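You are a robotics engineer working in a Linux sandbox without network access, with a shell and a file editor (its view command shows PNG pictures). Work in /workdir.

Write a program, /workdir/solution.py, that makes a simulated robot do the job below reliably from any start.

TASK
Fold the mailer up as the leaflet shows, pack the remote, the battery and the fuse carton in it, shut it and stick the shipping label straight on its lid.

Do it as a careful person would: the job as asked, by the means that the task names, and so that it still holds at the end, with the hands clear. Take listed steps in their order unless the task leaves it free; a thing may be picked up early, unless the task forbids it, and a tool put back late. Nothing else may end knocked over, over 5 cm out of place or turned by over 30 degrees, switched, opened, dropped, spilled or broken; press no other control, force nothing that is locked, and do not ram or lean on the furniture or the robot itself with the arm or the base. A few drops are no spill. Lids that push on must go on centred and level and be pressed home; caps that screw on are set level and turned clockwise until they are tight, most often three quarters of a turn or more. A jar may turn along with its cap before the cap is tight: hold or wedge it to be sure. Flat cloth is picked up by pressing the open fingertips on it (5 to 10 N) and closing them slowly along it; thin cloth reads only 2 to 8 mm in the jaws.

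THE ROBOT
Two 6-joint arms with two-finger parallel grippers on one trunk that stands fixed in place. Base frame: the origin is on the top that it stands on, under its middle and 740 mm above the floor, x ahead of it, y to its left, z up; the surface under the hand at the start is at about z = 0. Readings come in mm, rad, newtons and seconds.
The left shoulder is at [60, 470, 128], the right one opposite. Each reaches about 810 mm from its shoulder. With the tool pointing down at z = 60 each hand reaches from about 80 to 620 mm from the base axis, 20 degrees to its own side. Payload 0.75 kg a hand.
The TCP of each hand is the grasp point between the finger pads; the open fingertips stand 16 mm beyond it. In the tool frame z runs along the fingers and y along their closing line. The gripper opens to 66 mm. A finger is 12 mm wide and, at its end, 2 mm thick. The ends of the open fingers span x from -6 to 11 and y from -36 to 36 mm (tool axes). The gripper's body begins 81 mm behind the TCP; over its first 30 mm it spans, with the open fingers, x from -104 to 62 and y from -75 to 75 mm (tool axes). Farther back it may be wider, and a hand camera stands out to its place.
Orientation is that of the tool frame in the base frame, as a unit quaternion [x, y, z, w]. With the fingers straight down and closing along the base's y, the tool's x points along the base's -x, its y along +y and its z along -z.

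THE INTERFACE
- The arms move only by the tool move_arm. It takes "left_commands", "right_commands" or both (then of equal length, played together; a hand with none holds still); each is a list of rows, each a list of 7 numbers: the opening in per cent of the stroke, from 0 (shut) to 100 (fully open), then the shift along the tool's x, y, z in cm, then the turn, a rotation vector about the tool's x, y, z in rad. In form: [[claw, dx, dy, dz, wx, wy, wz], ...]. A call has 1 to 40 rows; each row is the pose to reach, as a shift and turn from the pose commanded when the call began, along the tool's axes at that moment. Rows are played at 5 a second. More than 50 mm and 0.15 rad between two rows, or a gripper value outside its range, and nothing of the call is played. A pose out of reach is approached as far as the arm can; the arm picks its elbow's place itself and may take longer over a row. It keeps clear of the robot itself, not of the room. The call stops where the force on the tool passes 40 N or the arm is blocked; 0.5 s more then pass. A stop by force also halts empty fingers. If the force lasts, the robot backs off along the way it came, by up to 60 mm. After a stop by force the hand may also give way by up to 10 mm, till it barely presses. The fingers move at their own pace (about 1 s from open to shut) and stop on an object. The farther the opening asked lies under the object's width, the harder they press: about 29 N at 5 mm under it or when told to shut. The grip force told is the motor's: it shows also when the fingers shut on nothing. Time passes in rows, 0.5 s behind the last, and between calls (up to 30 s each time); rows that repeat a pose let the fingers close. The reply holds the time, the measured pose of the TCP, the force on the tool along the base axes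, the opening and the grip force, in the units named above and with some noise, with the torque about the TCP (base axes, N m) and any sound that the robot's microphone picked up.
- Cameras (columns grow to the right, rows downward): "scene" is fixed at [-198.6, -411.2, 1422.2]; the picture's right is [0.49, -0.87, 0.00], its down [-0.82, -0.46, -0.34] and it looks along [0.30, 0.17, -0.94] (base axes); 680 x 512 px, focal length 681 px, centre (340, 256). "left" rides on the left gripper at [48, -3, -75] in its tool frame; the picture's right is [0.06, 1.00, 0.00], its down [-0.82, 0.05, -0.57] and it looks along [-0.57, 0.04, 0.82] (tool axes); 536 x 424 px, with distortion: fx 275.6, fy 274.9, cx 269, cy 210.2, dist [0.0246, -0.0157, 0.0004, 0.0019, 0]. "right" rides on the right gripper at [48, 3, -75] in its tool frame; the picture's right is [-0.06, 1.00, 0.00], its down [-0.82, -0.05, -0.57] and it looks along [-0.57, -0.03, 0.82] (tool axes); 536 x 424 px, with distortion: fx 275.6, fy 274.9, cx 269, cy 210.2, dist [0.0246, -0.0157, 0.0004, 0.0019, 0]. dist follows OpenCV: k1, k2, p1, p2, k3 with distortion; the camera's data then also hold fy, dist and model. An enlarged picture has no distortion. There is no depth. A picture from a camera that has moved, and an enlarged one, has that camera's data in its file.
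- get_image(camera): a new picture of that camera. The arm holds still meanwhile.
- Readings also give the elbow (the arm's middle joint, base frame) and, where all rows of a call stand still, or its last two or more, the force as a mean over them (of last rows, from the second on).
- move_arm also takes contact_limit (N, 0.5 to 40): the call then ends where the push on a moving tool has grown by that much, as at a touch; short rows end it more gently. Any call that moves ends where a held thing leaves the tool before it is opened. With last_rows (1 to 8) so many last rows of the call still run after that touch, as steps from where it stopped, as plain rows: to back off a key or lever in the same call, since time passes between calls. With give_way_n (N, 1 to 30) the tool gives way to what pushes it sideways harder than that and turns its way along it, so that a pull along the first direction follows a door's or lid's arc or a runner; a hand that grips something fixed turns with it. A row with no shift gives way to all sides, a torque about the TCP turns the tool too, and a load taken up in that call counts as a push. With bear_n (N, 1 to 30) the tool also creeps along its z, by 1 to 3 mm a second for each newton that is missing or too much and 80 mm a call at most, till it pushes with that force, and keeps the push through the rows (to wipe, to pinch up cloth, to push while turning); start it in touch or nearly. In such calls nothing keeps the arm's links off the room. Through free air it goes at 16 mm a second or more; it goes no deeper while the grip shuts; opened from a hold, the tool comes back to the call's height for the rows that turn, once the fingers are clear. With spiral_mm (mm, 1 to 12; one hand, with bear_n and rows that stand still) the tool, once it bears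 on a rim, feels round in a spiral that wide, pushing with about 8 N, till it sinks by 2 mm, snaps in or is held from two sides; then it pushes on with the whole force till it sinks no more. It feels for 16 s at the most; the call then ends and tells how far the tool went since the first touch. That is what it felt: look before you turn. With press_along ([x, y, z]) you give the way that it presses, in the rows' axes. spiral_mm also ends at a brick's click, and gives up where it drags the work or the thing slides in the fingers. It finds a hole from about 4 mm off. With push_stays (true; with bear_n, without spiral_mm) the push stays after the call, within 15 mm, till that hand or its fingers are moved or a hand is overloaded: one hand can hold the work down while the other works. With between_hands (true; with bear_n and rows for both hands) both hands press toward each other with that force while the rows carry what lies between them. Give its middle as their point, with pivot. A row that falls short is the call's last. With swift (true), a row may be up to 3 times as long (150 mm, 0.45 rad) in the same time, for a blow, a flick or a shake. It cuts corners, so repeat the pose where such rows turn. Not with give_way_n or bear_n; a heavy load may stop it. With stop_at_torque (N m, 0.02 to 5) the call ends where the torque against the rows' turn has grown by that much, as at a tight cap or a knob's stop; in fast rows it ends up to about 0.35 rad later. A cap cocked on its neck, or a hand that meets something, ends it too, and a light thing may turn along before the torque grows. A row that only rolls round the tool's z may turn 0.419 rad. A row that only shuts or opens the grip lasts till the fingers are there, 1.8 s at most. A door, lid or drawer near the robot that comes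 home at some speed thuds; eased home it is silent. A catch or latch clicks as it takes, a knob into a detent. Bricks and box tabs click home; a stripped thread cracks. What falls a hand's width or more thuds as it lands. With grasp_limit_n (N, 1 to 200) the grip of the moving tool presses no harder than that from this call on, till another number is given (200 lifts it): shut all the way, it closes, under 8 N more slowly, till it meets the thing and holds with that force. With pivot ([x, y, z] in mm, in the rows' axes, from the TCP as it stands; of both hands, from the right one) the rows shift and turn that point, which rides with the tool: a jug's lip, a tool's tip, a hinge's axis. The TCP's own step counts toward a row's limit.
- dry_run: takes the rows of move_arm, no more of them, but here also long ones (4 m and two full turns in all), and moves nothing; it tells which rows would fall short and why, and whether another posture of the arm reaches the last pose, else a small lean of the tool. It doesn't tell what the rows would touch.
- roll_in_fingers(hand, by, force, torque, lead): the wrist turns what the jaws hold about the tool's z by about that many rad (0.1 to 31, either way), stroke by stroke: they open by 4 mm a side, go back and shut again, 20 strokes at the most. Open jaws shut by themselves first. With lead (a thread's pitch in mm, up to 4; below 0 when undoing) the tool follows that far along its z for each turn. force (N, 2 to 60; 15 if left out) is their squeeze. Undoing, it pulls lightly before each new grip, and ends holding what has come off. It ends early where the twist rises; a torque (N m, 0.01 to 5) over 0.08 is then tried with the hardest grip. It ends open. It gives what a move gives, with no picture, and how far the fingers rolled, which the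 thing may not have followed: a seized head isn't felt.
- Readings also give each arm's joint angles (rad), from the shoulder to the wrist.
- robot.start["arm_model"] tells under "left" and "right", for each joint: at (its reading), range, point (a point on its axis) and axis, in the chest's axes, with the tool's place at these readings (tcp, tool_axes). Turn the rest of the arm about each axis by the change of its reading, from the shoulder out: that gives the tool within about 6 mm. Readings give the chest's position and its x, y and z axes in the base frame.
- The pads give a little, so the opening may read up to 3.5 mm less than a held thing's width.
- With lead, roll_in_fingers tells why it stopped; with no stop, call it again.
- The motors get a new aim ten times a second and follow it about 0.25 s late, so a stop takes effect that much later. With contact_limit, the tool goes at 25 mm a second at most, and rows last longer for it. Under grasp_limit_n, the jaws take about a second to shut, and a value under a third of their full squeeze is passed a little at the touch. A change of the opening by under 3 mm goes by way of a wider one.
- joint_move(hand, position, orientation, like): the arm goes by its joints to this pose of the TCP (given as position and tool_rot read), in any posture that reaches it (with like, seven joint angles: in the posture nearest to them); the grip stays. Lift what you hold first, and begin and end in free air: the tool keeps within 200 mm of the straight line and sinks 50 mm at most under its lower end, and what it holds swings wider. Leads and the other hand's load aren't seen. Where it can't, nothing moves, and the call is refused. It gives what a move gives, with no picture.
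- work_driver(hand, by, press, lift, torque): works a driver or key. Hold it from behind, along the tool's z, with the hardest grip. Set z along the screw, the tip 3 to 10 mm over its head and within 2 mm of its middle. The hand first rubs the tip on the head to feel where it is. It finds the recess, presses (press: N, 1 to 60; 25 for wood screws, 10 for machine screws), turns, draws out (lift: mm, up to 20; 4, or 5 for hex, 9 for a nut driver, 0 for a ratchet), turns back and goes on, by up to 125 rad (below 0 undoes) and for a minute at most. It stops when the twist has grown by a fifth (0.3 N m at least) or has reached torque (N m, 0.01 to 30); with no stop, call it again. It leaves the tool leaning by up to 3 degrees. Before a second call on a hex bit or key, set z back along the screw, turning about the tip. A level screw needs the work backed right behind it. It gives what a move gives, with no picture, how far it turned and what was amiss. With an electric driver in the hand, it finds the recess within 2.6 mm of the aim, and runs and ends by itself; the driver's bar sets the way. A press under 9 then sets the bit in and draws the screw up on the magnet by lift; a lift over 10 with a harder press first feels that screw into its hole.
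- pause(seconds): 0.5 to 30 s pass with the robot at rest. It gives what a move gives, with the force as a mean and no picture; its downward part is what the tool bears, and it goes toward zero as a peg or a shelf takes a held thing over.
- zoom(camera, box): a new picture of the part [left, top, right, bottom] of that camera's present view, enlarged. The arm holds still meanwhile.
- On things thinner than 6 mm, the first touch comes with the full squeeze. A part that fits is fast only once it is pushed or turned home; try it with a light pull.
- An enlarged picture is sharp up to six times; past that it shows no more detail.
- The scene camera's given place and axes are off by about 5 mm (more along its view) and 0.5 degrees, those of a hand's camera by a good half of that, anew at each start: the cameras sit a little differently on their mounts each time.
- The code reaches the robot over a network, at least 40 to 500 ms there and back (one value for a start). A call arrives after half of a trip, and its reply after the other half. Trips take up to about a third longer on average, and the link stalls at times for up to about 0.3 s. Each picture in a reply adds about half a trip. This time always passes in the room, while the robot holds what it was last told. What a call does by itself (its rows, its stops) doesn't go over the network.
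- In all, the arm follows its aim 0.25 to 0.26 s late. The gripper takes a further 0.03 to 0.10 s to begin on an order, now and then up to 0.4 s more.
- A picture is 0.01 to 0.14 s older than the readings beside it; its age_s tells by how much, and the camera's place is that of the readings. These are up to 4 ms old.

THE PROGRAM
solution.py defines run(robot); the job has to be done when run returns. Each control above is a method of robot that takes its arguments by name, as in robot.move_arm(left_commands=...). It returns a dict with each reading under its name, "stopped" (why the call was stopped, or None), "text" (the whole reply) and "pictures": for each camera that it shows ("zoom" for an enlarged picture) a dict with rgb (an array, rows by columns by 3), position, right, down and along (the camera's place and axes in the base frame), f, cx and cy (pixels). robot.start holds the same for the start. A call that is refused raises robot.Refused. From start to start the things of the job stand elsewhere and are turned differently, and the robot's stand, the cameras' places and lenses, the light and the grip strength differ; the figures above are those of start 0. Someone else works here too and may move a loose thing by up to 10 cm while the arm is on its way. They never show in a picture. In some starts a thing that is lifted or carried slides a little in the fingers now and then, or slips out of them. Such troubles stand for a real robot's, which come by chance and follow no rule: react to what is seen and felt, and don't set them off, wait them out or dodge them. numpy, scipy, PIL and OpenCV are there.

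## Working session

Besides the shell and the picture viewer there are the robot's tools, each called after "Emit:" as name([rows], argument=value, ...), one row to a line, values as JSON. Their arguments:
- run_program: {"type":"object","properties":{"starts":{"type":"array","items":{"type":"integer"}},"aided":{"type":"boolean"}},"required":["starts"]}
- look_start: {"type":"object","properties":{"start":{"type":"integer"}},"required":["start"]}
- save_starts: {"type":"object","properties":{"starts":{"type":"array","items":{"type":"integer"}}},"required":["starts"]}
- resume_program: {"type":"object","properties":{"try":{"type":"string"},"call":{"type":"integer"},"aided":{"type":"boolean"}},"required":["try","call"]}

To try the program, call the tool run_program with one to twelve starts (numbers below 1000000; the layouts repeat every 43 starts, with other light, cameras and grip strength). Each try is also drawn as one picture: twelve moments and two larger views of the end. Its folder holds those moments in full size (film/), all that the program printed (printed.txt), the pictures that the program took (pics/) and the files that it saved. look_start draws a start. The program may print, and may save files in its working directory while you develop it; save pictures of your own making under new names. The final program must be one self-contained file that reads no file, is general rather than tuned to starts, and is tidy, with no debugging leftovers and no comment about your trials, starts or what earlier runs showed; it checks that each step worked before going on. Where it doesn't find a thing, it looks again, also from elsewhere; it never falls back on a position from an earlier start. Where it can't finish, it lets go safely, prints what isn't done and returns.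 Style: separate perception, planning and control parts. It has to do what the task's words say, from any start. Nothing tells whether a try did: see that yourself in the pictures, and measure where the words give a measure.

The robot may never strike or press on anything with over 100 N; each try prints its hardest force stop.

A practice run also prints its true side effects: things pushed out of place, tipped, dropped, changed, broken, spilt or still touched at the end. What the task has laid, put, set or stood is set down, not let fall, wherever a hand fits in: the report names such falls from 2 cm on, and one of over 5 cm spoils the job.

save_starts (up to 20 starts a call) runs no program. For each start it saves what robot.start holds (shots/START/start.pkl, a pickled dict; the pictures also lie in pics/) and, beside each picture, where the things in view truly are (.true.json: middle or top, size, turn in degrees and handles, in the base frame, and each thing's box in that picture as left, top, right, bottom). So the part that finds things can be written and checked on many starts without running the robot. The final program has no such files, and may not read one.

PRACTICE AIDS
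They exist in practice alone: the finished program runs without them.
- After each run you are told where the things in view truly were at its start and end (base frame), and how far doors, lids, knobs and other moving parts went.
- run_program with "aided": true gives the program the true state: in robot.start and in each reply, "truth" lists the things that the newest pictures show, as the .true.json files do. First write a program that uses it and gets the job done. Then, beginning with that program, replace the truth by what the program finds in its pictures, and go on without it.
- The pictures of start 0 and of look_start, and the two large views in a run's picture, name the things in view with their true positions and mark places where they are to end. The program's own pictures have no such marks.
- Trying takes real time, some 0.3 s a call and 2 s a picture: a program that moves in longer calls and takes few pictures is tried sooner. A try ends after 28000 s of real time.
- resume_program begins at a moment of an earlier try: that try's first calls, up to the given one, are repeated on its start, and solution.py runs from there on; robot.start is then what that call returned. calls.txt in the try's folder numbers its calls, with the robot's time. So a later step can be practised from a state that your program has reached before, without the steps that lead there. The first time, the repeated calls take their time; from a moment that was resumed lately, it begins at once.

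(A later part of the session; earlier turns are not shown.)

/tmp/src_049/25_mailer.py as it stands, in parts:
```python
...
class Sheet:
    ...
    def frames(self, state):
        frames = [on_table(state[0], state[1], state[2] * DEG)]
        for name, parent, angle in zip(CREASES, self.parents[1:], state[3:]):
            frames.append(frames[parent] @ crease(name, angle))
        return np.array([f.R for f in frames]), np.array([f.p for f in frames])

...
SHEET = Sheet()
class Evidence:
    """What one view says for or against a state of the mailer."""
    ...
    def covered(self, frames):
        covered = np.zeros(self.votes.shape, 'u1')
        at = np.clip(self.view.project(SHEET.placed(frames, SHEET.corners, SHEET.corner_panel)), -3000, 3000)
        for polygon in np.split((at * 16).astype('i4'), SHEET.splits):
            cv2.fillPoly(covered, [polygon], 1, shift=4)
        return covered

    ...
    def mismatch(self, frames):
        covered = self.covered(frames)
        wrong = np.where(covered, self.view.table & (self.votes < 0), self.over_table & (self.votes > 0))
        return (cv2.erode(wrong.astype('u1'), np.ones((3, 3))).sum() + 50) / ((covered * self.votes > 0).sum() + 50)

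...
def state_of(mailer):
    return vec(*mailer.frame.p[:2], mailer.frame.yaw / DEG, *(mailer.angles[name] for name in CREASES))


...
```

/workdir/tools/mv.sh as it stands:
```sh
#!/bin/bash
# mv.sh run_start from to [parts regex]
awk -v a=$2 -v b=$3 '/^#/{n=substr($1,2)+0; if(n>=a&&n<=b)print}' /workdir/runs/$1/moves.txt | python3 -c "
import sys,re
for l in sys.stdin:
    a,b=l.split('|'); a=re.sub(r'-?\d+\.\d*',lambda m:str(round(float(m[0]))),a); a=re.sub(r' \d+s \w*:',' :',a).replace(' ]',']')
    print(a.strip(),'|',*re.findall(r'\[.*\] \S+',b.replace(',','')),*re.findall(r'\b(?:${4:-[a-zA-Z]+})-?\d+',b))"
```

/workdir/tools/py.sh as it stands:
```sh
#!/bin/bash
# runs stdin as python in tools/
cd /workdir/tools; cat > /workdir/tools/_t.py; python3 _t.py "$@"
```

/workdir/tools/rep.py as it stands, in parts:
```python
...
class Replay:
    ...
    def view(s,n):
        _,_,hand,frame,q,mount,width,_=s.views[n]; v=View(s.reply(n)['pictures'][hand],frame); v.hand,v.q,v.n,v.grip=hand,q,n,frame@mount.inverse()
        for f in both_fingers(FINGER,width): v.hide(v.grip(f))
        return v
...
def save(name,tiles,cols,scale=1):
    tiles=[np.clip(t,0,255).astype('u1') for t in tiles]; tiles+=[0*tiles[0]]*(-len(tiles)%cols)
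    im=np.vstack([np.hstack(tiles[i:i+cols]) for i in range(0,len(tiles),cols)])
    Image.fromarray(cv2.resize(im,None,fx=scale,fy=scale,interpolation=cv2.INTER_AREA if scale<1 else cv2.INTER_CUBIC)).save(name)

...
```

View /workdir/runs/053_start383/film.png

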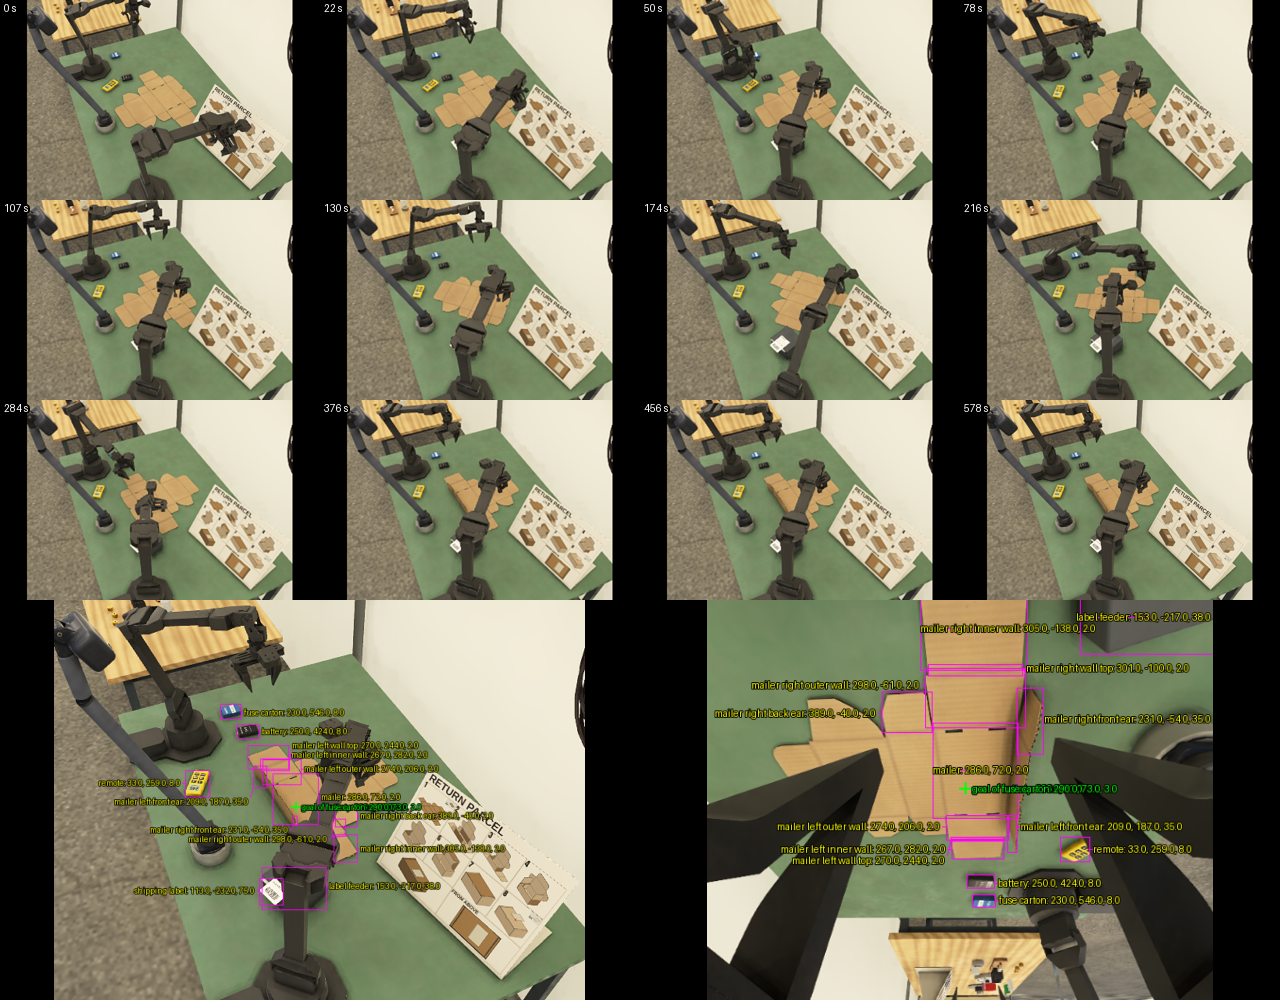

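```bash
cd /workdir; cat exp/dev2.py; cat tools/rep.py; cat tools/fitm.py | head -60
```

```text
# ---------------- development only ----------------
import pickle, os, sys, time, types, traceback
np.set_printoptions(precision=1, suppress=True, linewidth=200)
TRUE_NAMES = {'front': 'front wall', 'back': 'back wall', 'lid': 'lid', 'tuck': 'tuck flap'}
for _s, _w in ((1, 'right'), (-1, 'left')):
    for _k, _n in (('outer', 'outer wall'), ('rim', 'wall top'), ('inner', 'inner wall'), ('back ear', 'back ear'), ('front ear', 'front ear'), ('wing', 'lid wing')):
        TRUE_NAMES[_k, _s] = f'{_w} {_n}'
def short(n): return n[0].upper() if isinstance(n, str) else ''.join(w[0] for w in n[0].split()) + ('R' if n[1] > 0 else 'L')
def fmt(A, lim=2.5): return ' '.join(f'{short(n)}{a:.0f}' for n, a in A.items() if abs(a) > lim)
def fpose(F): return f'({F.p[0]:.0f},{F.p[1]:.0f},{F.yaw / DEG:.1f})'
def start_no(): return int(re.search(r'start(\d+)', os.getcwd())[1])
def true_angles(T):
    A = {}
    if 'mailer' in T and T['mailer']['tilt'] < 2:
        R = rot_z(T['mailer']['yaw'] * DEG)
        for n, child, sign in (('front', 'front ear', -1), ('back', 'back ear', 1), ('lid', 'wing', 1)):
            for s in (1, -1):
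                t = T.get('mailer ' + TRUE_NAMES[child, s])
                if t: a = np.array(t['axis']) @ R * -s * sign; A[n] = np.arctan2(a[2], a[1] * sign) / DEG; A[n] += 360 * (A[n] < -90)
        if 'mailer back wall' in T: A['back'] = T['mailer back wall']['now']
        if 'lid' in A:
            if 'back' in A: A['lid'] -= A['back']
            elif 'mailer lid' in T: A['back'] = A['lid'] - T['mailer lid']['now']
            else: del A['lid']
    return {**A, **{n: T['mailer ' + w]['now'] for n, w in TRUE_NAMES.items() if 'mailer ' + w in T}}
def chain_known(n, A): n = PANELS[n][0]; return n == 'floor' or (n in A and chain_known(n, A))
def true_pose(T, A):
    P, Q = [], []
    for n, w in TRUE_NAMES.items():
        if 'mailer ' + w in T and chain_known(n, A):
            u, v = PANELS[n][1]
            if not isinstance(n, str): v = {'back ear': 95, 'front ear': -95, 'wing': 186}.get(n[0], 0)
            P.append(panel_frame(n, A)((u, v, 1.5))[:2]); Q.append(T['mailer ' + w]['pivot'][:2])
    if 'mailer' in T:
        t = T['mailer']; F = on_table(*t['centre'][:2], t['yaw'] * DEG)
        for u in (-60, 60): P.append((u, 0)); Q.append(F((u, 0, 0))[:2])
    if len(P) < 2: return None
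    P, Q = np.array(P) @ (1, 1j), np.array(Q) @ (1, 1j)
    a = np.angle(((Q - Q.mean()) * (P - P.mean()).conj()).sum()); c = Q.mean() - P.mean() * np.exp(1j * a)
    return on_table(c.real, c.imag, a)
class Spy:
    def __init__(s, robot):
        s._r, s.start, s.Refused, s.n, s.log, s.t = robot, robot.start, robot.Refused, 0, [], 0
        s.T, s.fresh, s.G = {}, {}, None; s.keep('start', {}, robot.start)
    def keep(s, name, k, r):
        new = {t['name']: t for t in r.get('truth') or []}
        if name == 'move_arm': s.fresh = {}
        s.T.update(new); s.fresh.update(new); s.t = r.get('time_s', s.t); s.last = r if 'left_force' in r else s.last
        pics = {c: {a: b for a, b in p.items() if a != 'rgb'} for c, p in r['pictures'].items()} if name in ('start', 'get_image', 'zoom') else {}
        s.log.append((s.n, name, k if name != 'move_arm' else None, {**{a: r[a] for a in r if a != 'pictures'}, 'pictures': pics}))
    def __getattr__(s, name):
        def f(**k):
            try: r = getattr(s._r, name)(**k)
            except s.Refused as e: say('   REFUSED', name, str(e)[:150]); raise
            s.n += 1; s.keep(name, k, r)
            if name in ('move_arm', 'pause', 'joint_move'):
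                extra = [l[:150] for l in r['text'].split('\n') if l and not l.startswith(('left_', 'right_', 'chest', 'time_s', 'left joints', 'right joints', 'stops so far'))]
                if extra: say('   >>', s.n, extra)
            if name == 'dry_run' and 'short' in r['text']: say('   dry', s.n, r['text'][28:130])
            return r
        return f
def say(*a):
    print(*a, file=OUT, flush=True); print(*a, file=MOVES, flush=True)
def caller():
    f = sys._getframe(2)
    while f.f_code.co_name in ('hold', 'leave', 'swing'): f = f.f_back
    return f'{f.f_code.co_name}:{f.f_lineno}'
TAGS, DATA = {}, []
_go, _move, _perform, _look, _real_fit = Plan.go, Rig.move, Rig.perform, Rig.look, fit_mailer
def go(p, *a, **k): _go(p, *a, **k); TAGS[id(p.moves[-1][1])] = (p.moves[-1], caller())
def move(rig, ways, *a, tag=None, **k):
    tag = tag or caller()
    try: _move(rig, ways, *a, **k)
    finally:
        M = JOB.mailer.frame if JOB.mailer else Frame(); o = f'#{SPY.n} {SPY.t:.0f}s {tag}'
        for h in ways:
            arm = rig[h]; o += f' {h[0]}{M.local(arm.frame.p).round().astype(int)} e{(M.R.T @ (arm.frame.p - arm.aim.frame.p))} F{(M.R.T @ SPY.last[h + "_force"]).round().astype(int)} w{arm.width:.0f}'
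        t, lab = SPY.fresh.get('mailer'), SPY.fresh.get('shipping label')
        if lab and re.search('label|peel|stick', tag): o += f" LAB{M.local(SPY.G(lab['centre'])).round().astype(int)} y{wrap(lab['yaw'] * DEG - M.yaw) / DEG:.0f} t{lab['tilt']} {lab['foot_top_z']}".replace('.0', '')
        print(re.sub(r'\[ ', '[', re.sub(' +', ' ', o)), '|', f"{t['centre']} {t['yaw']:.0f} t{t['tilt']}".replace('.0', '') if t else '', fmt(true_angles(SPY.fresh)), file=MOVES, flush=True)
def perform(rig, moves, frame=Frame()):
    return _perform(rig, [(ways, dict(how, tag=TAGS.get(id(how), (0, 'slide'))[1])) for ways, how in moves], frame)
def look(rig, hand):
    v = _look(rig, hand); v.n = SPY.n
    DATA.append(('view', SPY.n, hand, v.frame, v.q, rig[hand].mount, rig[hand].width, caller())); return v
Plan.go, Rig.move, Rig.perform, Rig.look = go, move, perform, look
def full_truth(guess):
    A = true_angles(SPY.fresh); F = true_pose(SPY.fresh, A)
    return guess.changed(SPY.G @ F, A) if F and SPY.G else None
def fit_mailer(views, expected, before):
    t = time.process_time(); got, doubt = _real_fit(views, expected, before); true = full_truth(got)
    DATA.append(('mailer', [v.n for v in views], *(m and m.changed() for m in (expected, before, true, got)), set(true_angles(SPY.fresh))))
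    o = f'  #{SPY.n} {SPY.t:.0f}s {fpose(got.frame)} d{fpose(expected.frame.inverse() @ got.frame)} ' + fmt({n: a for n, a in got.angles.items() if max(abs(a - before.angles[n]), abs(a - expected.angles[n])) > 2.5}, -1)
    if true:
        D, bad = true.frame.inverse() @ got.frame, fmt({n: a - true.angles[n] for n, a in got.angles.items() if n[0] not in ('rim', 'inner') or abs(a - true.angles[n]) > 9}, 4.5)
        if bad or np.linalg.norm(D.p) > 2 or abs(D.yaw) > 0.015: o += f' ERR{fpose(D)} ' + bad
    say(o + f' doubt{doubt:.2f}' * int(doubt > 0.025)); return got, doubt
def off_truth(name, F):
    t = SPY.T.get('shipping label' if name == 'label' else name)
    if F is None: return 'NONE'
    if not t or not SPY.G: return fpose(F)
    D = (SPY.G @ on_table(*t['centre'][:2], t['yaw'] * DEG)).inverse() @ F
    return 'err' + fpose(on_table(*D.p[:2], D.yaw if name == 'label' else wrap(2 * D.yaw) / 2))
def wrap_call(owner, name, after=None, before=None):
    f = getattr(owner, name) if owner else globals()[name]
    def g(*a, **k):
        if before: before(*a)
        r = f(*a, **k)
        if after: after(r, *a)
        return r
    setattr(owner, name, g) if owner else globals().__setitem__(name, g)
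def gauge(r, job, views):
    F = true_pose(SPY.fresh, dict.fromkeys(PANELS, 0))
    if F: SPY.G = job.mailer.frame @ F.inverse()
    say('calib', len(job.rounds[-1]), '/', len(views), fpose(job.mailer.frame), 'gauge', F and fpose(F.inverse() @ job.mailer.frame))
def checkpoint(tag):
    robot, JOB.rig.robot = JOB.rig.robot, None
    os.makedirs('ck', exist_ok=True); d = {k: v for k, v in JOB.__dict__.items() if not callable(v) or k == 'label'}; d['rig'] = {k: v for k, v in JOB.rig.__dict__.items() if k not in ('scene', 'room')}
    if not os.path.exists('ck/fixed.pkl'):
        sc = View.__new__(View); sc.__dict__.update({k: v for k, v in JOB.rig.scene.__dict__.items() if k in ('focal', 'centre', 'dist', 'frame', 'free')})
        pickle.dump((JOB.fixed, sc), open('ck/fixed.pkl', 'wb'))
    del d['fixed']; pickle.dump((d, SPY.G, SPY.T), open(f'ck/{SPY.n}.pkl', 'wb')); JOB.rig.robot = robot
    say(f'@{SPY.n} {tag}')
def in_box():
    F = true_pose(SPY.T, {})
    return ' '.join(f"{k[:3]}{F.local(t['centre']).round()} {wrap(t['yaw'] * DEG - F.yaw) / DEG:.0f} t{t.get('tilt')}" for k, t in SPY.T.items() if k in (*ITEMS, 'shipping label')).replace('.', '') if F else ''
wrap_call(Job, 'calibrate', gauge)
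wrap_call(Job, 'survey', lambda r, j: say('survey', *(n[:3] + ' ' + off_truth(n, F) for n, F in {**j.items, 'label': j.label}.items())))
wrap_call(Job, 'do_step', before=lambda j, step: checkpoint(step.__name__))
wrap_call(Job, 'slide_to', before=lambda j, goal, *a: say('  slide to', goal * (1, 1, 1 / DEG)))
wrap_call(Job, 'count', before=lambda j, *w: w[-1] in HANDS and say('  by', w[-1], f'slack {j.best_plan(pose_of(j.mailer.frame))[0]:.0f}'))
wrap_call(Job, 'get_clear', before=lambda j: say('  GET CLEAR', j.load and j.load[1]))
for _n in ('set_up', 'pack', 'stick', 'inspect'): wrap_call(Job, _n, (lambda r, j: say('  ', in_box())) if _n == 'pack' else None, lambda j, n=_n: checkpoint(n))
wrap_call(None, 'find_thing', lambda r, v, n, near: say(f'  #{SPY.n} saw', n, off_truth(n, r)))
wrap_call(None, 'parking_place', lambda r, room, n, *a: say('  park', n, fpose(r)))
wrap_call(None, 'label_options', lambda r, *a: say('  label', r and (round(r[0][0]), r[0][1:])))
wrap_call(None, 'find_in_box', lambda r, v, m, n: say('  in box', n, r and fpose(r)))
wrap_call(None, 'nudges', lambda r, room, n, *a: say('  nudge', n, round(r[0][0])))
wrap_call(SLABS['label'], 'fit', lambda r, v, f, *a: (DATA.append(('label', v.n, f, r)), say('  label fit', r and fpose(f.inverse() @ r))))
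_run, _Job = run, Job
def limited(count): return lambda j, *w, most=None: count(j, *w, most=min(most or MOST, 3 * MOST + 2))
MOST = 2
def run(robot):
    global SPY, JOB, OUT, MOVES, Job, VARIANT
    mod = sys.modules['sol'] = types.ModuleType('sol')
    for n, c in list(globals().items()):
        if isinstance(c, type) and c.__module__ in (Spy.__module__, 'sol') and c is not Spy: c.__module__ = 'sol'; setattr(mod, c.__name__, c)
    SPY, OUT, MOVES, t0, VARIANT = Spy(robot), open('out.txt', 'w'), open('moves.txt', 'w'), time.time(), start_no()
    if RESUME:
        globals()['RESUME'] = RESUME[VARIANT] if isinstance(RESUME, dict) else RESUME
        d, SPY.G, SPY.T = pickle.load(open(f'/workdir/runs/{RESUME[0]}/ck/{RESUME[1]}.pkl', 'rb')); SPY.n = RESUME[1]
        JOB, rig = _Job.__new__(_Job), Rig.__new__(Rig); rig.__dict__.update(d['rig']); JOB.__dict__.update(d); JOB.rig, rig.robot = rig, SPY
        JOB.fixed, rig.scene = pickle.load(open(f'/workdir/runs/{RESUME[0]}/ck/fixed.pkl', 'rb')); JOB.tries.clear(); rig.room = JOB.fixed; JOB.__dict__.setdefault('pinch', None)
        for arm in rig.arms.values():
            if not hasattr(arm, 'adrift'): arm.read(robot.start) if 'left_position' in robot.start else arm.read(SPY.pause(seconds=0.5)); arm.adrift, arm.bias = True, np.zeros(6)
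    else: JOB = _Job(SPY)
    for n in ('survey', 'set_up', 'fold', 'pack', 'stick', 'inspect'):
        if n not in STAGES: setattr(JOB, n, lambda: None)
    Job = lambda robot: JOB
    _Job.count = limited(_Job.count)
    try: _run(SPY)
    except Exception: say(*[f'{f.name}:{f.lineno}' for f in traceback.extract_tb(sys.exc_info()[2])[-5:]], repr(sys.exc_info()[1])[:200]); print('CRASH')
    finally:
        Job = _Job
        say(f'END {SPY.t:.0f}s real {time.time() - t0:.0f}s', fmt(true_angles(SPY.T)), '|', in_box())
        pickle.dump((SPY.log, DATA, SPY.G), open('log.pkl', 'wb')); print('\n' * 1990)
RESUME, STAGES = None, 'survey set_up fold pack stick inspect'
"""offline replay helpers"""
import sys,os,pickle,glob,json,time,types,numpy as np
from PIL import Image
sol=types.ModuleType('sol'); sys.modules['sol']=sol
exec(compile(''.join(open(f).read() for f in sorted(glob.glob('/workdir/src/*.py'))),'/workdir/solution.py','exec'),sol.__dict__)
globals().update({k:v for k,v in sol.__dict__.items() if not k.startswith('__')})
np.set_printoptions(precision=1,suppress=True,linewidth=200)
def short(n): return n[0].upper() if isinstance(n, str) else ''.join(w[0] for w in n[0].split()) + ('R' if n[1] > 0 else 'L')
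def fmt(A, lim=2.5): return ' '.join(f'{short(n)}{a:.0f}' for n, a in A.items() if abs(a) > lim)
def fpose(F): return f'({F.p[0]:.0f},{F.p[1]:.0f},{F.yaw / DEG:.1f})' if F else 'NONE'
class Replay:
    class Refused(Exception): pass
    def __init__(s,d):
        s.d=d if '/' in d else '/workdir/runs/'+d; s.log,s.data,s.G=pickle.load(open(s.d+'/log.pkl','rb')); s.i=0; s.byn={e[0]:e for e in s.log}
        s.files={}
        for c in('left','right','zoom'):
            ns=[e[0] for e in s.log[1:] if c in e[3]['pictures']]; fs=sorted(glob.glob(f'{s.d}/pics/*_{c}.png'),key=lambda f:int(os.path.basename(f).split('_')[0]))
            s.files.update({(n,c):f for n,f in zip(ns[::-1],fs[::-1])})
        s.views={e[1]:e for e in s.data if e[0]=='view'}
    @property
    def start(s): return s.reply(0)
    def reply(s,n):
        r=dict(s.byn[n][3]); r['pictures']={c:{**p,'rgb':np.array(Image.open(s.files.get((n,c),f'{s.d}/pics/000_{c}.png')).convert('RGB'))} for c,p in r['pictures'].items()}; return r
    def next(s,name):
        s.i+=1; assert s.log[s.i][1]==name,(s.i,name,s.log[s.i][1]); return s.reply(s.log[s.i][0])
    def move_arm(s,**k): return s.next('move_arm')
    def get_image(s,**k): return s.next('get_image')
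    def joint_move(s,**k): return s.next('joint_move')
    def zoom(s,**k): return s.next('zoom')
    def truth(s,n): return {t['name']:t for e in s.log if e[0]<=n for t in e[3].get('truth') or []}
    def view(s,n):
        _,_,hand,frame,q,mount,width,_=s.views[n]; v=View(s.reply(n)['pictures'][hand],frame); v.hand,v.q,v.n,v.grip=hand,q,n,frame@mount.inverse()
        for f in both_fingers(FINGER,width): v.hide(v.grip(f))
        return v
    def err(s,name,F,n):
        t=s.truth(n)['shipping label' if name=='label' else name]
        if F is None: return None
        D=(s.G@on_table(*t['centre'][:2],t['yaw']*DEG)).inverse()@F
        return on_table(*D.p[:2],D.yaw if name=='label' else wrap(2*D.yaw)/2)
def save(name,tiles,cols,scale=1):
    tiles=[np.clip(t,0,255).astype('u1') for t in tiles]; tiles+=[0*tiles[0]]*(-len(tiles)%cols)
    im=np.vstack([np.hstack(tiles[i:i+cols]) for i in range(0,len(tiles),cols)])
    Image.fromarray(cv2.resize(im,None,fx=scale,fy=scale,interpolation=cv2.INTER_AREA if scale<1 else cv2.INTER_CUBIC)).save(name)

_d=open('/workdir/exp/dev2.py').read(); exec(_d[_d.index('TRUE_NAMES = '):_d.index('def short')]+_d[_d.index('def true_angles'):_d.index('class Spy')])
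def true_mailer(R,n):
    T={t['name']:t for k in (n-1,n) for t in R.byn[k][3].get('truth') or []}; A=true_angles(T); F=true_pose(T,A); return (R.G@F if F and R.G else None),A
def ck(run,n=None):
    ns=sorted(int(os.path.basename(f)[:-4]) for f in glob.glob(f'/workdir/runs/{run}/ck/[0-9]*.pkl'))
    return pickle.load(open(f'/workdir/runs/{run}/ck/{n or ns[-1]}.pkl','rb'))[0]
"""fitm.py run [first last] [-p]: chain the mailer fit over a run's observations; -p draws /tmp/a.png"""
from rep import *
args=[a for a in sys.argv[1:] if a[0]!='-']; R=Replay(args[0]); lo,hi=map(int,args[1:3]) if len(args)>1 else (0,9999)
tiles=[]; prev=None
def draw(v,m):
    s=state_of(m); fr=SHEET.frames(s); flat,some=SHEET.edges(v,s,fr); at=v.project(SHEET.placed(fr,flat,SHEET.panel[some]))
    im=cv2.resize(np.clip(v.rgb*1.3,0,255).astype('u1'),None,fx=2,fy=2,interpolation=cv2.INTER_CUBIC)
    for (x,y),h in zip(at,SHEET.hinge[some]): cv2.circle(im,(int((2*x+.5)*16),int((2*y+.5)*16)),20,(0,255,255) if h else (255,0,255),-1,shift=4)
    return im[:800,230:850]
for e in R.data:
    if e[0]=='mailer' and lo<=e[1][0]<=hi:
        _,ns,exp,bef,true,got,fresh=e; views=[R.view(n) for n in ns]
        for h in HANDS:
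            if ('latched',h) in exp.done: exp=exp.changed(None,{**as_seen_by(h,LATCHED),'front':86,'back':85})
        t=time.process_time()
        m,doubt=fit_mailer(views,exp,bef); t=time.process_time()-t
        o=f'{ns[0]} {fpose(m.frame)} d{fpose(exp.frame.inverse()@m.frame)} {fmt(m.angles)}'
        F,A=true_mailer(R,ns[-1]); bad=True
        if F:
            D=F.inverse()@m.frame; bad=fmt({n:m.angles[n]-a for n,a in A.items() if n[0] not in('rim','inner') or abs(m.angles[n]-a)>25},3.5); o+=f' | ERR {D.p[0]:.1f} {D.p[1]:.1f} {D.yaw/DEG:.1f} '+bad
            bad=bad or np.linalg.norm(D.p)>1.8 or abs(D.yaw)>.012
        if bad or doubt>.02 or '-q' not in sys.argv: print(o,f'[{t:.1f}s {doubt:.3f}]',flush=True)
        if '-p' in sys.argv: tiles+=[draw(v,m) for v in views]
if tiles: save('/tmp/a.png',tiles,2 if len(tiles)<3 else 4,1 if len(tiles)<3 else .75)
```

```bash
cd /workdir; cat src/25_mailer.py
```

```text
# ---- The mailer as it folds: its die line, hinged at the creases, is matched to the pictures
CREASES = list(PANELS)[1:]
FOLD_RANGE = {'front': (-4, 110), 'back': (-4, 110), 'lid': (-30, 110)}
SLIDES = np.eye(3, 3 + len(CREASES)) * vec(1, 1, 0.4)[:, None]
SURE = 0.04


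class Sheet:
    """The die line's corners and edges, for a state: the pose (x, y, degrees) followed by the creases' angles."""
    MIDDLE = 350

    def __init__(self):
        outlines = [np.array([(u, v, CARD / 2) for u, v in panel[3]]) for panel in PANELS.values()]
        rims = [along_edges(outline, 7, 4) for outline in outlines]
        self.corners, self.splits = np.concatenate(outlines), np.cumsum([len(outline) for outline in outlines])[:-1]
        self.points, self.directions = (np.concatenate(part) for part in zip(*rims))
        self.corner_panel = np.repeat(np.arange(len(PANELS)), [len(outline) for outline in outlines])
        self.panel = np.repeat(np.arange(len(PANELS)), [len(points) for points, _ in rims])
        self.outward = np.cross(self.directions, UP)
        self.chart = np.full((2 * self.MIDDLE + 1,) * 2, -1, 'i2')
        for i, outline in enumerate(outlines):
            cv2.fillPoly(self.chart, [(outline[:, :2] + self.MIDDLE).round().astype('i4')], i)
        self.parents = np.array([-2] + [list(PANELS).index(PANELS[name][0]) for name in CREASES])
        beside = self.panel_at(self.points + 1.4 * self.outward)
        self.hinge = np.where(self.parents[self.panel] == beside, self.panel, beside * (beside > 0) * (self.parents[beside] == self.panel))

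    def panel_at(self, flat):
        cells = np.clip(flat[..., :2] + self.MIDDLE + 0.5, 0, 2 * self.MIDDLE).astype(int)
        return self.chart[cells[..., 1], cells[..., 0]]

    def frames(self, state):
        frames = [on_table(state[0], state[1], state[2] * DEG)]
        for name, parent, angle in zip(CREASES, self.parents[1:], state[3:]):
            frames.append(frames[parent] @ crease(name, angle))
        return np.array([f.R for f in frames]), np.array([f.p for f in frames])

    @staticmethod
    def placed(frames, flat, panel):
        return np.einsum('nij,nj->ni', frames[0][panel], flat) + frames[1][panel]

    def edges(self, view, state, frames):
        """The edge points that a view should show, as they lie flat, and their numbers."""
        R, p = frames
        eyes = np.einsum('ki,kij->kj', view.frame.p - p, R)
        to_eye = eyes[self.panel] - self.points
        flat = self.points - np.outer(np.sign(to_eye[:, 2] * (to_eye * self.outward).sum(1)), UP * CARD / 2)
        some = np.flatnonzero((self.hinge == 0) | (np.abs(state[2 + self.hinge]) > 25))
        points = self.placed(frames, flat[some], self.panel[some])
        rays = (points - view.frame.p) @ R
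        share = (CARD / 2 - eyes[:, 2:]) / (rays[..., 2] + 1e-9)
        crossed = self.panel_at(eyes[:, None] + rays * share[..., None]) == np.arange(len(R))[:, None]
        some = some[~(crossed & (share > 0) & (share < 0.98)).any(0)]
        return flat[some], some


SHEET = Sheet()


class Evidence:
    """What one view says for or against a state of the mailer."""
    WAYS = 8

    def __init__(self, view):
        self.view = view
        self.votes = (np.where(view.card, 1, -1) * view.free).astype('f4')
        table = cv2.findNonZero(cv2.erode(view.table.astype('u1'), np.ones((15, 15))))
        self.over_table = table is not None and cv2.fillConvexPoly(0 * view.free, cv2.convexHull(table), 1) > 0
        layers = np.log(view.rgb[..., 0] + 15), 2.5 * view.hue
        gx, gy = (np.array([cv2.Sobel(layer, -1, *order, scale=1 / 8) for layer in layers]) for order in ((1, 0), (0, 1)))
        self.edginess = []
        for angle in np.arange(self.WAYS) * np.pi / self.WAYS:
            across, along = (np.abs(gy * np.cos(a) - gx * np.sin(a)) for a in (angle, angle + np.pi / 2))
            strength = np.clip((across - along).max(0) / 0.03 - 0.3, 0, 1).astype('f4')
            self.edginess.append(np.pad((cv2.GaussianBlur(cv2.dilate(strength, np.ones((3, 3))), (0, 0), 1) - 0.45) * view.free, 1))
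        self.edginess = np.array(self.edginess)

    def covered(self, frames):
        covered = np.zeros(self.votes.shape, 'u1')
        at = np.clip(self.view.project(SHEET.placed(frames, SHEET.corners, SHEET.corner_panel)), -3000, 3000)
        for polygon in np.split((at * 16).astype('i4'), SHEET.splits):
            cv2.fillPoly(covered, [polygon], 1, shift=4)
        return covered

    def overlap(self, frames):
        covered = self.covered(frames)
        return cv2.mean(self.votes, covered)[0] * cv2.countNonZero(covered)

    def mismatch(self, frames):
        covered = self.covered(frames)
        wrong = np.where(covered, self.view.table & (self.votes < 0), self.over_table & (self.votes > 0))
        return (cv2.erode(wrong.astype('u1'), np.ones((3, 3))).sum() + 50) / ((covered * self.votes > 0).sum() + 50)

    def edge_match(self, state, frames):
        flat, some = SHEET.edges(self.view, state, frames)
        at, ahead = (self.view.project(SHEET.placed(frames, flat + step * SHEET.directions[some], SHEET.panel[some])) for step in (0, 7))
        run = (ahead - at) @ (1, 1j)
        ways = np.round(np.angle(run) / np.pi * self.WAYS).astype(int) % self.WAYS
        x, y = np.clip(at + 1.5, 0, vec(*self.edginess.shape[:0:-1]) - 1).astype(int).T
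        _, cell, crowd = np.unique((x // 6 * 200 + y // 6) * self.WAYS + ways, return_inverse=True, return_counts=True)
        return (self.edginess[ways, y, x] * np.minimum(np.abs(run), 7 / crowd[cell])).sum()

    def snapped(self, state, frames, reach):
        """Edge points as they lie flat, their panels, where an edge shows near each, its normal and its weight."""
        flat, some = SHEET.edges(self.view, state, frames)
        panel, turned = SHEET.panel[some], (frames[0], 0 * frames[1])
        at, normal = edge_normals(self.view, SHEET.placed(frames, flat, panel),
                                  *(SHEET.placed(turned, v[some], panel) for v in (SHEET.directions, SHEET.outward)))
        offsets = np.arange(-reach - 1.5, reach + 1.6, 0.5)
        levels = np.array([self.view.sample(layer, at[:, None] + offsets[None, :, None] * normal[:, None])
                           for layer in (self.view.rgb[..., 0], 2 * self.view.redness)])
        steps = np.nan_to_num(np.abs(levels[..., 4:] - levels[..., :-4]).sum(0) / (levels[0].mean(1)[:, None] + 15))
        strength, offset = peaks(steps * (1 - 0.3 * (offsets[2:-2] / reach) ** 2), offsets[2:-2])
        found = (strength > 0.08) & (np.abs(offset) < reach)
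        weight = np.minimum(strength / 0.3, 1) * np.where(SHEET.hinge[some], 0.5, 1)
        return [part[found] for part in (flat, panel, at + offset[:, None] * normal, normal, weight)]


def state_of(mailer):
    return vec(*mailer.frame.p[:2], mailer.frame.yaw / DEG, *(mailer.angles[name] for name in CREASES))


class MailerFit:
    """Finds the state that the views show, leaning to what was expected or to what was before."""

    def __init__(self, views, expected, before):
        self.evidence, self.expected, self.before = [Evidence(view) for view in views], state_of(expected), state_of(before)
        fast = [name for hand in HANDS if ('latched', hand) in expected.done for name in as_seen_by(hand, LATCHED)]
        self.loose = [name for name in CREASES if name not in fast]
        self.free = np.array([True] * 3 + [name in self.loose for name in CREASES])
        self.before = np.where(self.free, self.before, self.expected)

    def score(self, state, edges=True):
        frames = SHEET.frames(state)
        surprise = np.minimum(np.abs(state - self.expected), np.abs(state - self.before) + 10)[3:]
        return sum(e.overlap(frames) / 8 + (edges and e.edge_match(state, frames)) for e in self.evidence) - 8 * np.log1p(surprise / 8).sum()

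    def climb(self, state, moves, sizes, edges=True):
        best = self.score(state, edges)
        for size in sizes:
            for move in (size * s * move for move in moves for s in (1, -1)):
                while (score := self.score(state + move, edges)) > best:
                    best, state = score, state + move
        return state

    def scan(self, state, names, grid):
        tried = np.tile(state, (len(grid) + 1, 1))
        tried[1:, [3 + CREASES.index(name) for name in names]] = np.reshape(grid, (len(grid), -1))
        moves = [self.move({name: 1}) for name in names]
        found = self.climb(max(tried[1:], key=self.score), moves, (4, 2))
        return max(found, self.climb(state, moves, [2]), key=self.score)

    @staticmethod
    def move(angles):
        return vec(0, 0, 0, *(angles.get(name, 0) for name in CREASES))

    def refine(self, state, reaches):
        moves = np.eye(len(state))[self.free]
        for reach in reaches:
            pairs = [(e.view, *e.snapped(state, SHEET.frames(state), reach)) for e in self.evidence]

            def misfit(change):
                frames = SHEET.frames(state + change @ moves)
                return np.concatenate([((view.project(SHEET.placed(frames, flat, panel)) - seen) * normal).sum(1) * weight
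                                       for view, flat, panel, seen, normal, weight in pairs] + [change * 0.25])

            state = state + least_squares(misfit, np.zeros(len(moves)), x_scale=100, loss='cauchy', f_scale=reach / 4, max_nfev=4).x @ moves
        return state

    def sweep(self, state):
        """Tries each crease through its whole range."""
        for name in self.loose:
            if name == 'lid' and state[3 + CREASES.index(name)] > 20:
                state = self.scan(state, ('lid', 'tuck'), list(product(range(0, 101, 10), range(0, 121, 20))))
            if name[0] == 'outer':
                grid = [(outer, 0.4 * curl, 0.6 * curl) for outer, curl in product(range(0, 91, 10), range(0, 181, 30))]
                state = self.scan(state, [(part, name[1]) for part in ('outer', 'rim', 'inner')], grid)
            elif name[0] != 'rim':
                state = self.scan(state, [name], np.arange(*FOLD_RANGE.get(name, (-32, 130)), 8))
        return state

    def doubt(self, state):
        """The share of the mailer's picture that the state gets wrong."""
        return max(e.mismatch(SHEET.frames(state)) for e in self.evidence)

    def sway(self, state):
        """The move of the floor that leaves the tops of the standing walls where they are."""
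        return rot_z(state[2] * DEG)[:2, 1] @ SLIDES[:2] + self.move({'front': -0.8, 'back': 0.8, 'lid': -0.8})

    def settle(self, state):
        for _ in range(5):
            start = self.climb(state, SLIDES, (16, 8, 8, 4, 4, 2), False)
            state = self.refine(self.climb(self.sweep(start), [self.sway(start), *SLIDES], (16, 8, 4, 2, 1)), (6, 4, 3))
            if np.abs(state - start)[:3].max() < 4 and np.abs(state - start).max() < 10:
                break
        return state

    def solve(self):
        found = []
        for start in [self.expected] + [self.before + shift @ SLIDES[:2] for shift in ((0, 0), (0, 45), (0, -45))]:
            found.append(self.settle(start))
            if self.doubt(found[-1]) < SURE:
                break
        return max(found, key=self.score)


def fit_mailer(views, expected, before):
    """The mailer as the views show it, and the share of its picture that this leaves unexplained."""
    fit = MailerFit(views, expected, before)
    x, y, yaw, *angles = state = fit.solve()
    return expected.changed(on_table(x, y, yaw * DEG), zip(CREASES, angles)), fit.doubt(state)
```

```bash
cd /workdir; tools/py.sh <<'E'
from rep import *
R=Replay('053_start383')
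e=[e for e in R.data if e[0]=='mailer' and e[1][1]==124][0]
_,ns,exp,bef,true,got,fresh=e
tiles=[]
for n in ns:
    v=R.view(n); E=Evidence(v); fr=SHEET.frames(state_of(got)); covered=E.covered(fr)
    wrong = np.where(covered, v.table & (E.votes < 0), E.over_table & (E.votes > 0))
    im=v.rgb.copy(); im[wrong]=(255,0,255); tiles.append(im); print(E.mismatch(fr))
save('/tmp/a.png',tiles,2)
E
```

```text
0.04290039513521835
0.0014419981975022532
```

View /tmp/a.png

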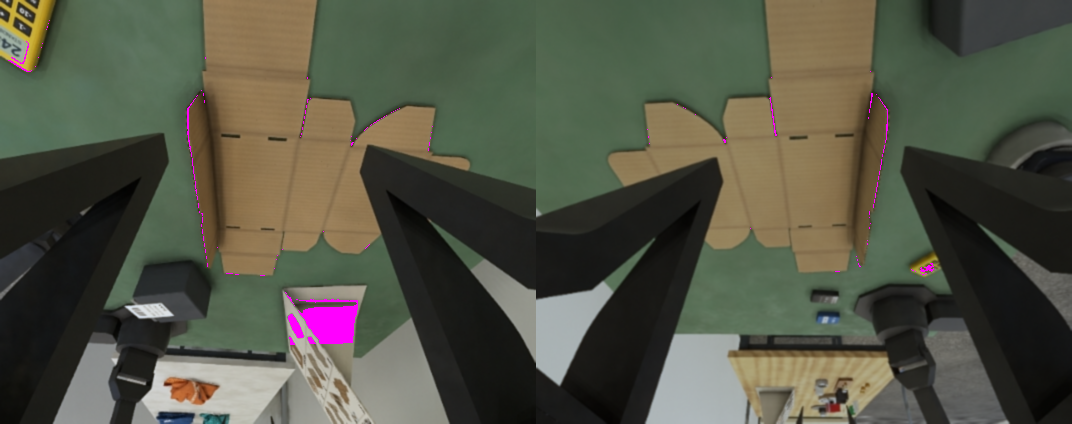

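```bash
cd /workdir; tools/py.sh <<'E'
from rep import *
R=Replay('053_start383')
last=None
for n,name,k,r in R.log:
    for t in r.get('truth') or []:
        if t['name']=='label feeder':
            c=(t['centre'],round(t['yaw']))
            if c!=last: print(n,name,c)
            last=c
E
tools/mv.sh 053_start383 50 98 'F|B' | cut -c1-200; cat runs/053_start383/printed.txt | head -5
```

```text
0 start ([165.0, -216.0, 38.0], -78)
55 move_arm ([153.0, -217.0, 38.0], -70)
#50 :2053 l[208 -71 251] e[-1 0 1] F[3 5 -2] w66 r[-215 106 251] e[1 0 0] F[0 0 0] w66 | [392 59 2] 98
#51 113s slide l[165 75 130] e[1 0 0] F[-5 -3 1] w0 r[-163 -75 132] e[1 0 2] F[-4 7 -1] w0 | [392 59 2] 98
#52 115s slide l[164 76 16] e[0 1 0] F[-1 0 4] w0 r[-164 -75 16] e[0 0 0] F[1 -1 2] w0 | [392 59 2] 98
#53 118s slide l[154 66 0] e[1 2 0] F[4 3 0] w0 r[-157 -67 -2] e[-4 -2 -2] F[1 -9 7] w0 | [392 58 2] 98
#54 122s slide l[113 -56 0] e[-2 4 0] F[8 8 6] w0 r[-186 85 -2] e[-8 -12 -2] F[2 -16 0] w0 | [379 22 2] 50
#55 124s slide l[114 -61 127] e[-1 -1 -2] F[0 0 -4] w0 r[-177 97 127] e[1 0 -3] F[0 0 -4] w0 | [375 26 2] 47
#56 :2053 l[198 111 252] e[0 0 2] F[-2 8 -5] w66 r[-205 -109 251] e[1 0 1] F[4 0 0] w66 | [375 26 2] 47
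#59 143s slide l[165 -77 134] e[1 -2 4] F[-1 14 -4] w0 r[-163 76 131] e[1 1 1] F[-5 -3 -1] w0 | [375 26 2] 47
#60 145s slide l[163 -74 17] e[-1 1 1] F[1 -2 3] w0 r[-167 75 15] e[-3 0 -1] F[1 -1 2] w0 | [375 26 2] 47
#61 148s slide l[157 -65 -2] e[4 0 -2] F[6 -5 5] w0 r[-154 64 -2] e[0 -1 -2] F[-2 2 1] w0 | [375 25 2] 48
#62 153s slide l[180 157 0] e[1 0 0] F[4 -3 4] w0 r[21 -135 -2] e[-1 2 -2] F[-16 -1 3] w0 | [433 106 2] 131
#63 156s slide l[179 157 128] e[0 0 -2] F[1 0 -5] w0 r[-1 -137 117] e[-22 0 -13] F[5 -1 -2] w0 | [433 106 2] 132
#64 :2053 l[208 -106 249] e[0 0 -1] F[0 0 -4] w66 r[-135 202 244] e[0 -1 -6] F[1 -10 4] w66 | [433 106 2] 132
#67 174s slide l[165 -76 128] e[1 -1 -2] F[-5 -2 1] w0 r[-164 74 132] e[0 -2 2] F[1 10 -3] w0 | [433 106 2] 132
#68 176s slide l[165 -75 15] e[1 0 -1] F[-1 -1 3] w0 r[-164 76 16] e[0 1 0] F[0 -3 2] w0 | [433 106 2] 132
#69 179s slide l[155 -65 0] e[1 -1 0] F[4 -1 2] w0 r[-153 66 -2] e[1 1 -2] F[-3 -1 3] w0 | [429 108 2] 132
#70 184s slide l[-113 -68 -2] e[1 -1 -2] F[13 -2 2] w0 r[52 219 -2] e[-3 0 -2] F[-3 9 5] w0 | [394 32 2] 35
#71 187s slide l[-103 -63 122] e[11 5 -8] F[2 1 -4] w0 r[55 219 126] e[0 0 -4] F[1 0 -4] w0 | [393 32 2] 34
#72 :2053 l[147 155 247] e[-1 -1 -3] F[3 -7 2] w66 r[-196 -150 247] e[-1 0 -3] F[5 2 2] w65 | [393 32 2] 34
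#75 204s slide l[163 75 131] e[-1 0 0] F[2 -1 3] w0 r[1 -138 132] e[1 -1 2] F[-10 -2 -3] w0 | [393 32 2] 34
#76 206s slide l[162 74 17] e[-2 -1 1] F[0 -2 2] w0 r[-2 -138 15] e[-2 -1 -1] F[1 0 2] w0 | [393 32 2] 34
#77 209s slide l[153 65 -1] e[-1 1 -1] F[0 2 1] w0 r[-1 -120 -2] e[-1 3 -2] F[4 -1 5] w0 | [387 36 2] 33
#78 214s slide l[66 -70 -2] e[0 1 -2] F[1 13 4] w0 r[-169 -17 -2] e[0 -5 -2] F[3 2 5] w0 | [322 30 2] -30
#79 216s slide l[65 -71 132] e[-1 0 2] F[-1 13 -3] w0 r[-168 -13 125] e[0 -1 -5] F[0 0 -4] w0 | [322 30 2] -30
#80 :2053 l[-67 216 248] e[1 0 -2] F[7 -1 3] w66 r[112 -208 247] e[-2 -2 -3] F[1 4 1] w66 | [322 30 2] -30
#83 233s slide l[-164 76 129] e[0 1 -1] F[5 -2 2] w0 r[164 -75 130] e[0 0 0] F[-2 -7 -1] w0 | [322 30 2] -30
#84 235s slide l[-165 75 15] e[-1 0 -1] F[1 1 3] w0 r[163 -77 15] e[-1 -2 -1] F[0 1 2] w0 | [322 30 2] -30
#85 238s slide l[-154 66 0] e[-1 1 0] F[-5 4 0] w0 r[152 -66 -2] e[-1 -1 -2] F[4 -2 1] w0 | [319 30 2] -31
#86 242s slide l[-129 143 0] e[-1 -2 0] F[-11 3 9] w0 r[67 -133 -2] e[10 0 -2] F[7 5 4] w0 | [287 47 2] -59
#87 245s slide l[-127 145 131] e[1 0 1] F[0 -1 -5] w0 r[58 -132 127] e[1 1 -3] F[0 1 -3] w0 | [284 52 2] -60
#88 :2053 l[-197 123 249] e[2 0 -1] F[-4 -3 -4] w66 r[212 -82 250] e[-1 2 0] F[0 1 -3] w66 | [284 52 2] -60
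#91 260s slide l[-163 -74 131] e[1 1 1] F[5 -1 1] w0 r[164 76 131] e[0 1 1] F[2 -6 0] w0 | [284 52 2] -60
#92 262s slide l[-164 -75 16] e[0 0 0] F[-1 0 3] w0 r[163 74 15] e[-1 -1 -1] F[0 2 2] w0 | [284 52 2] -60
#93 265s slide l[-154 -64 0] e[-1 0 0] F[-3 0 0] w0 r[158 66 -2] e[5 2 -2] F[3 7 8] w0 | [285 52 2] -60
#94 268s slide l[-183 12 0] e[1 -1 0] F[3 -1 -1] w0 r[150 10 -2] e[0 1 -2] F[2 8 3] w0 | [284 71 2] -84
#95 271s slide l[-183 13 131] e[1 0 1] F[1 0 -5] w0 r[149 9 125] e[0 0 -5] F[-2 2 -4] w0 | [284 71 2] -84
#96 :2053 l[-225 43 250] e[1 0 0] F[-3 -4 -4] w66 r[229 -12 249] e[-1 1 -1] F[-2 1 -2] w66 | [284 71 2] -84
Stopped: this kept failing: raise front right. Not done: folding the mailer, packing the items, shutting the lid, sticking the label on, pressing the label down, checking the parcel.
```

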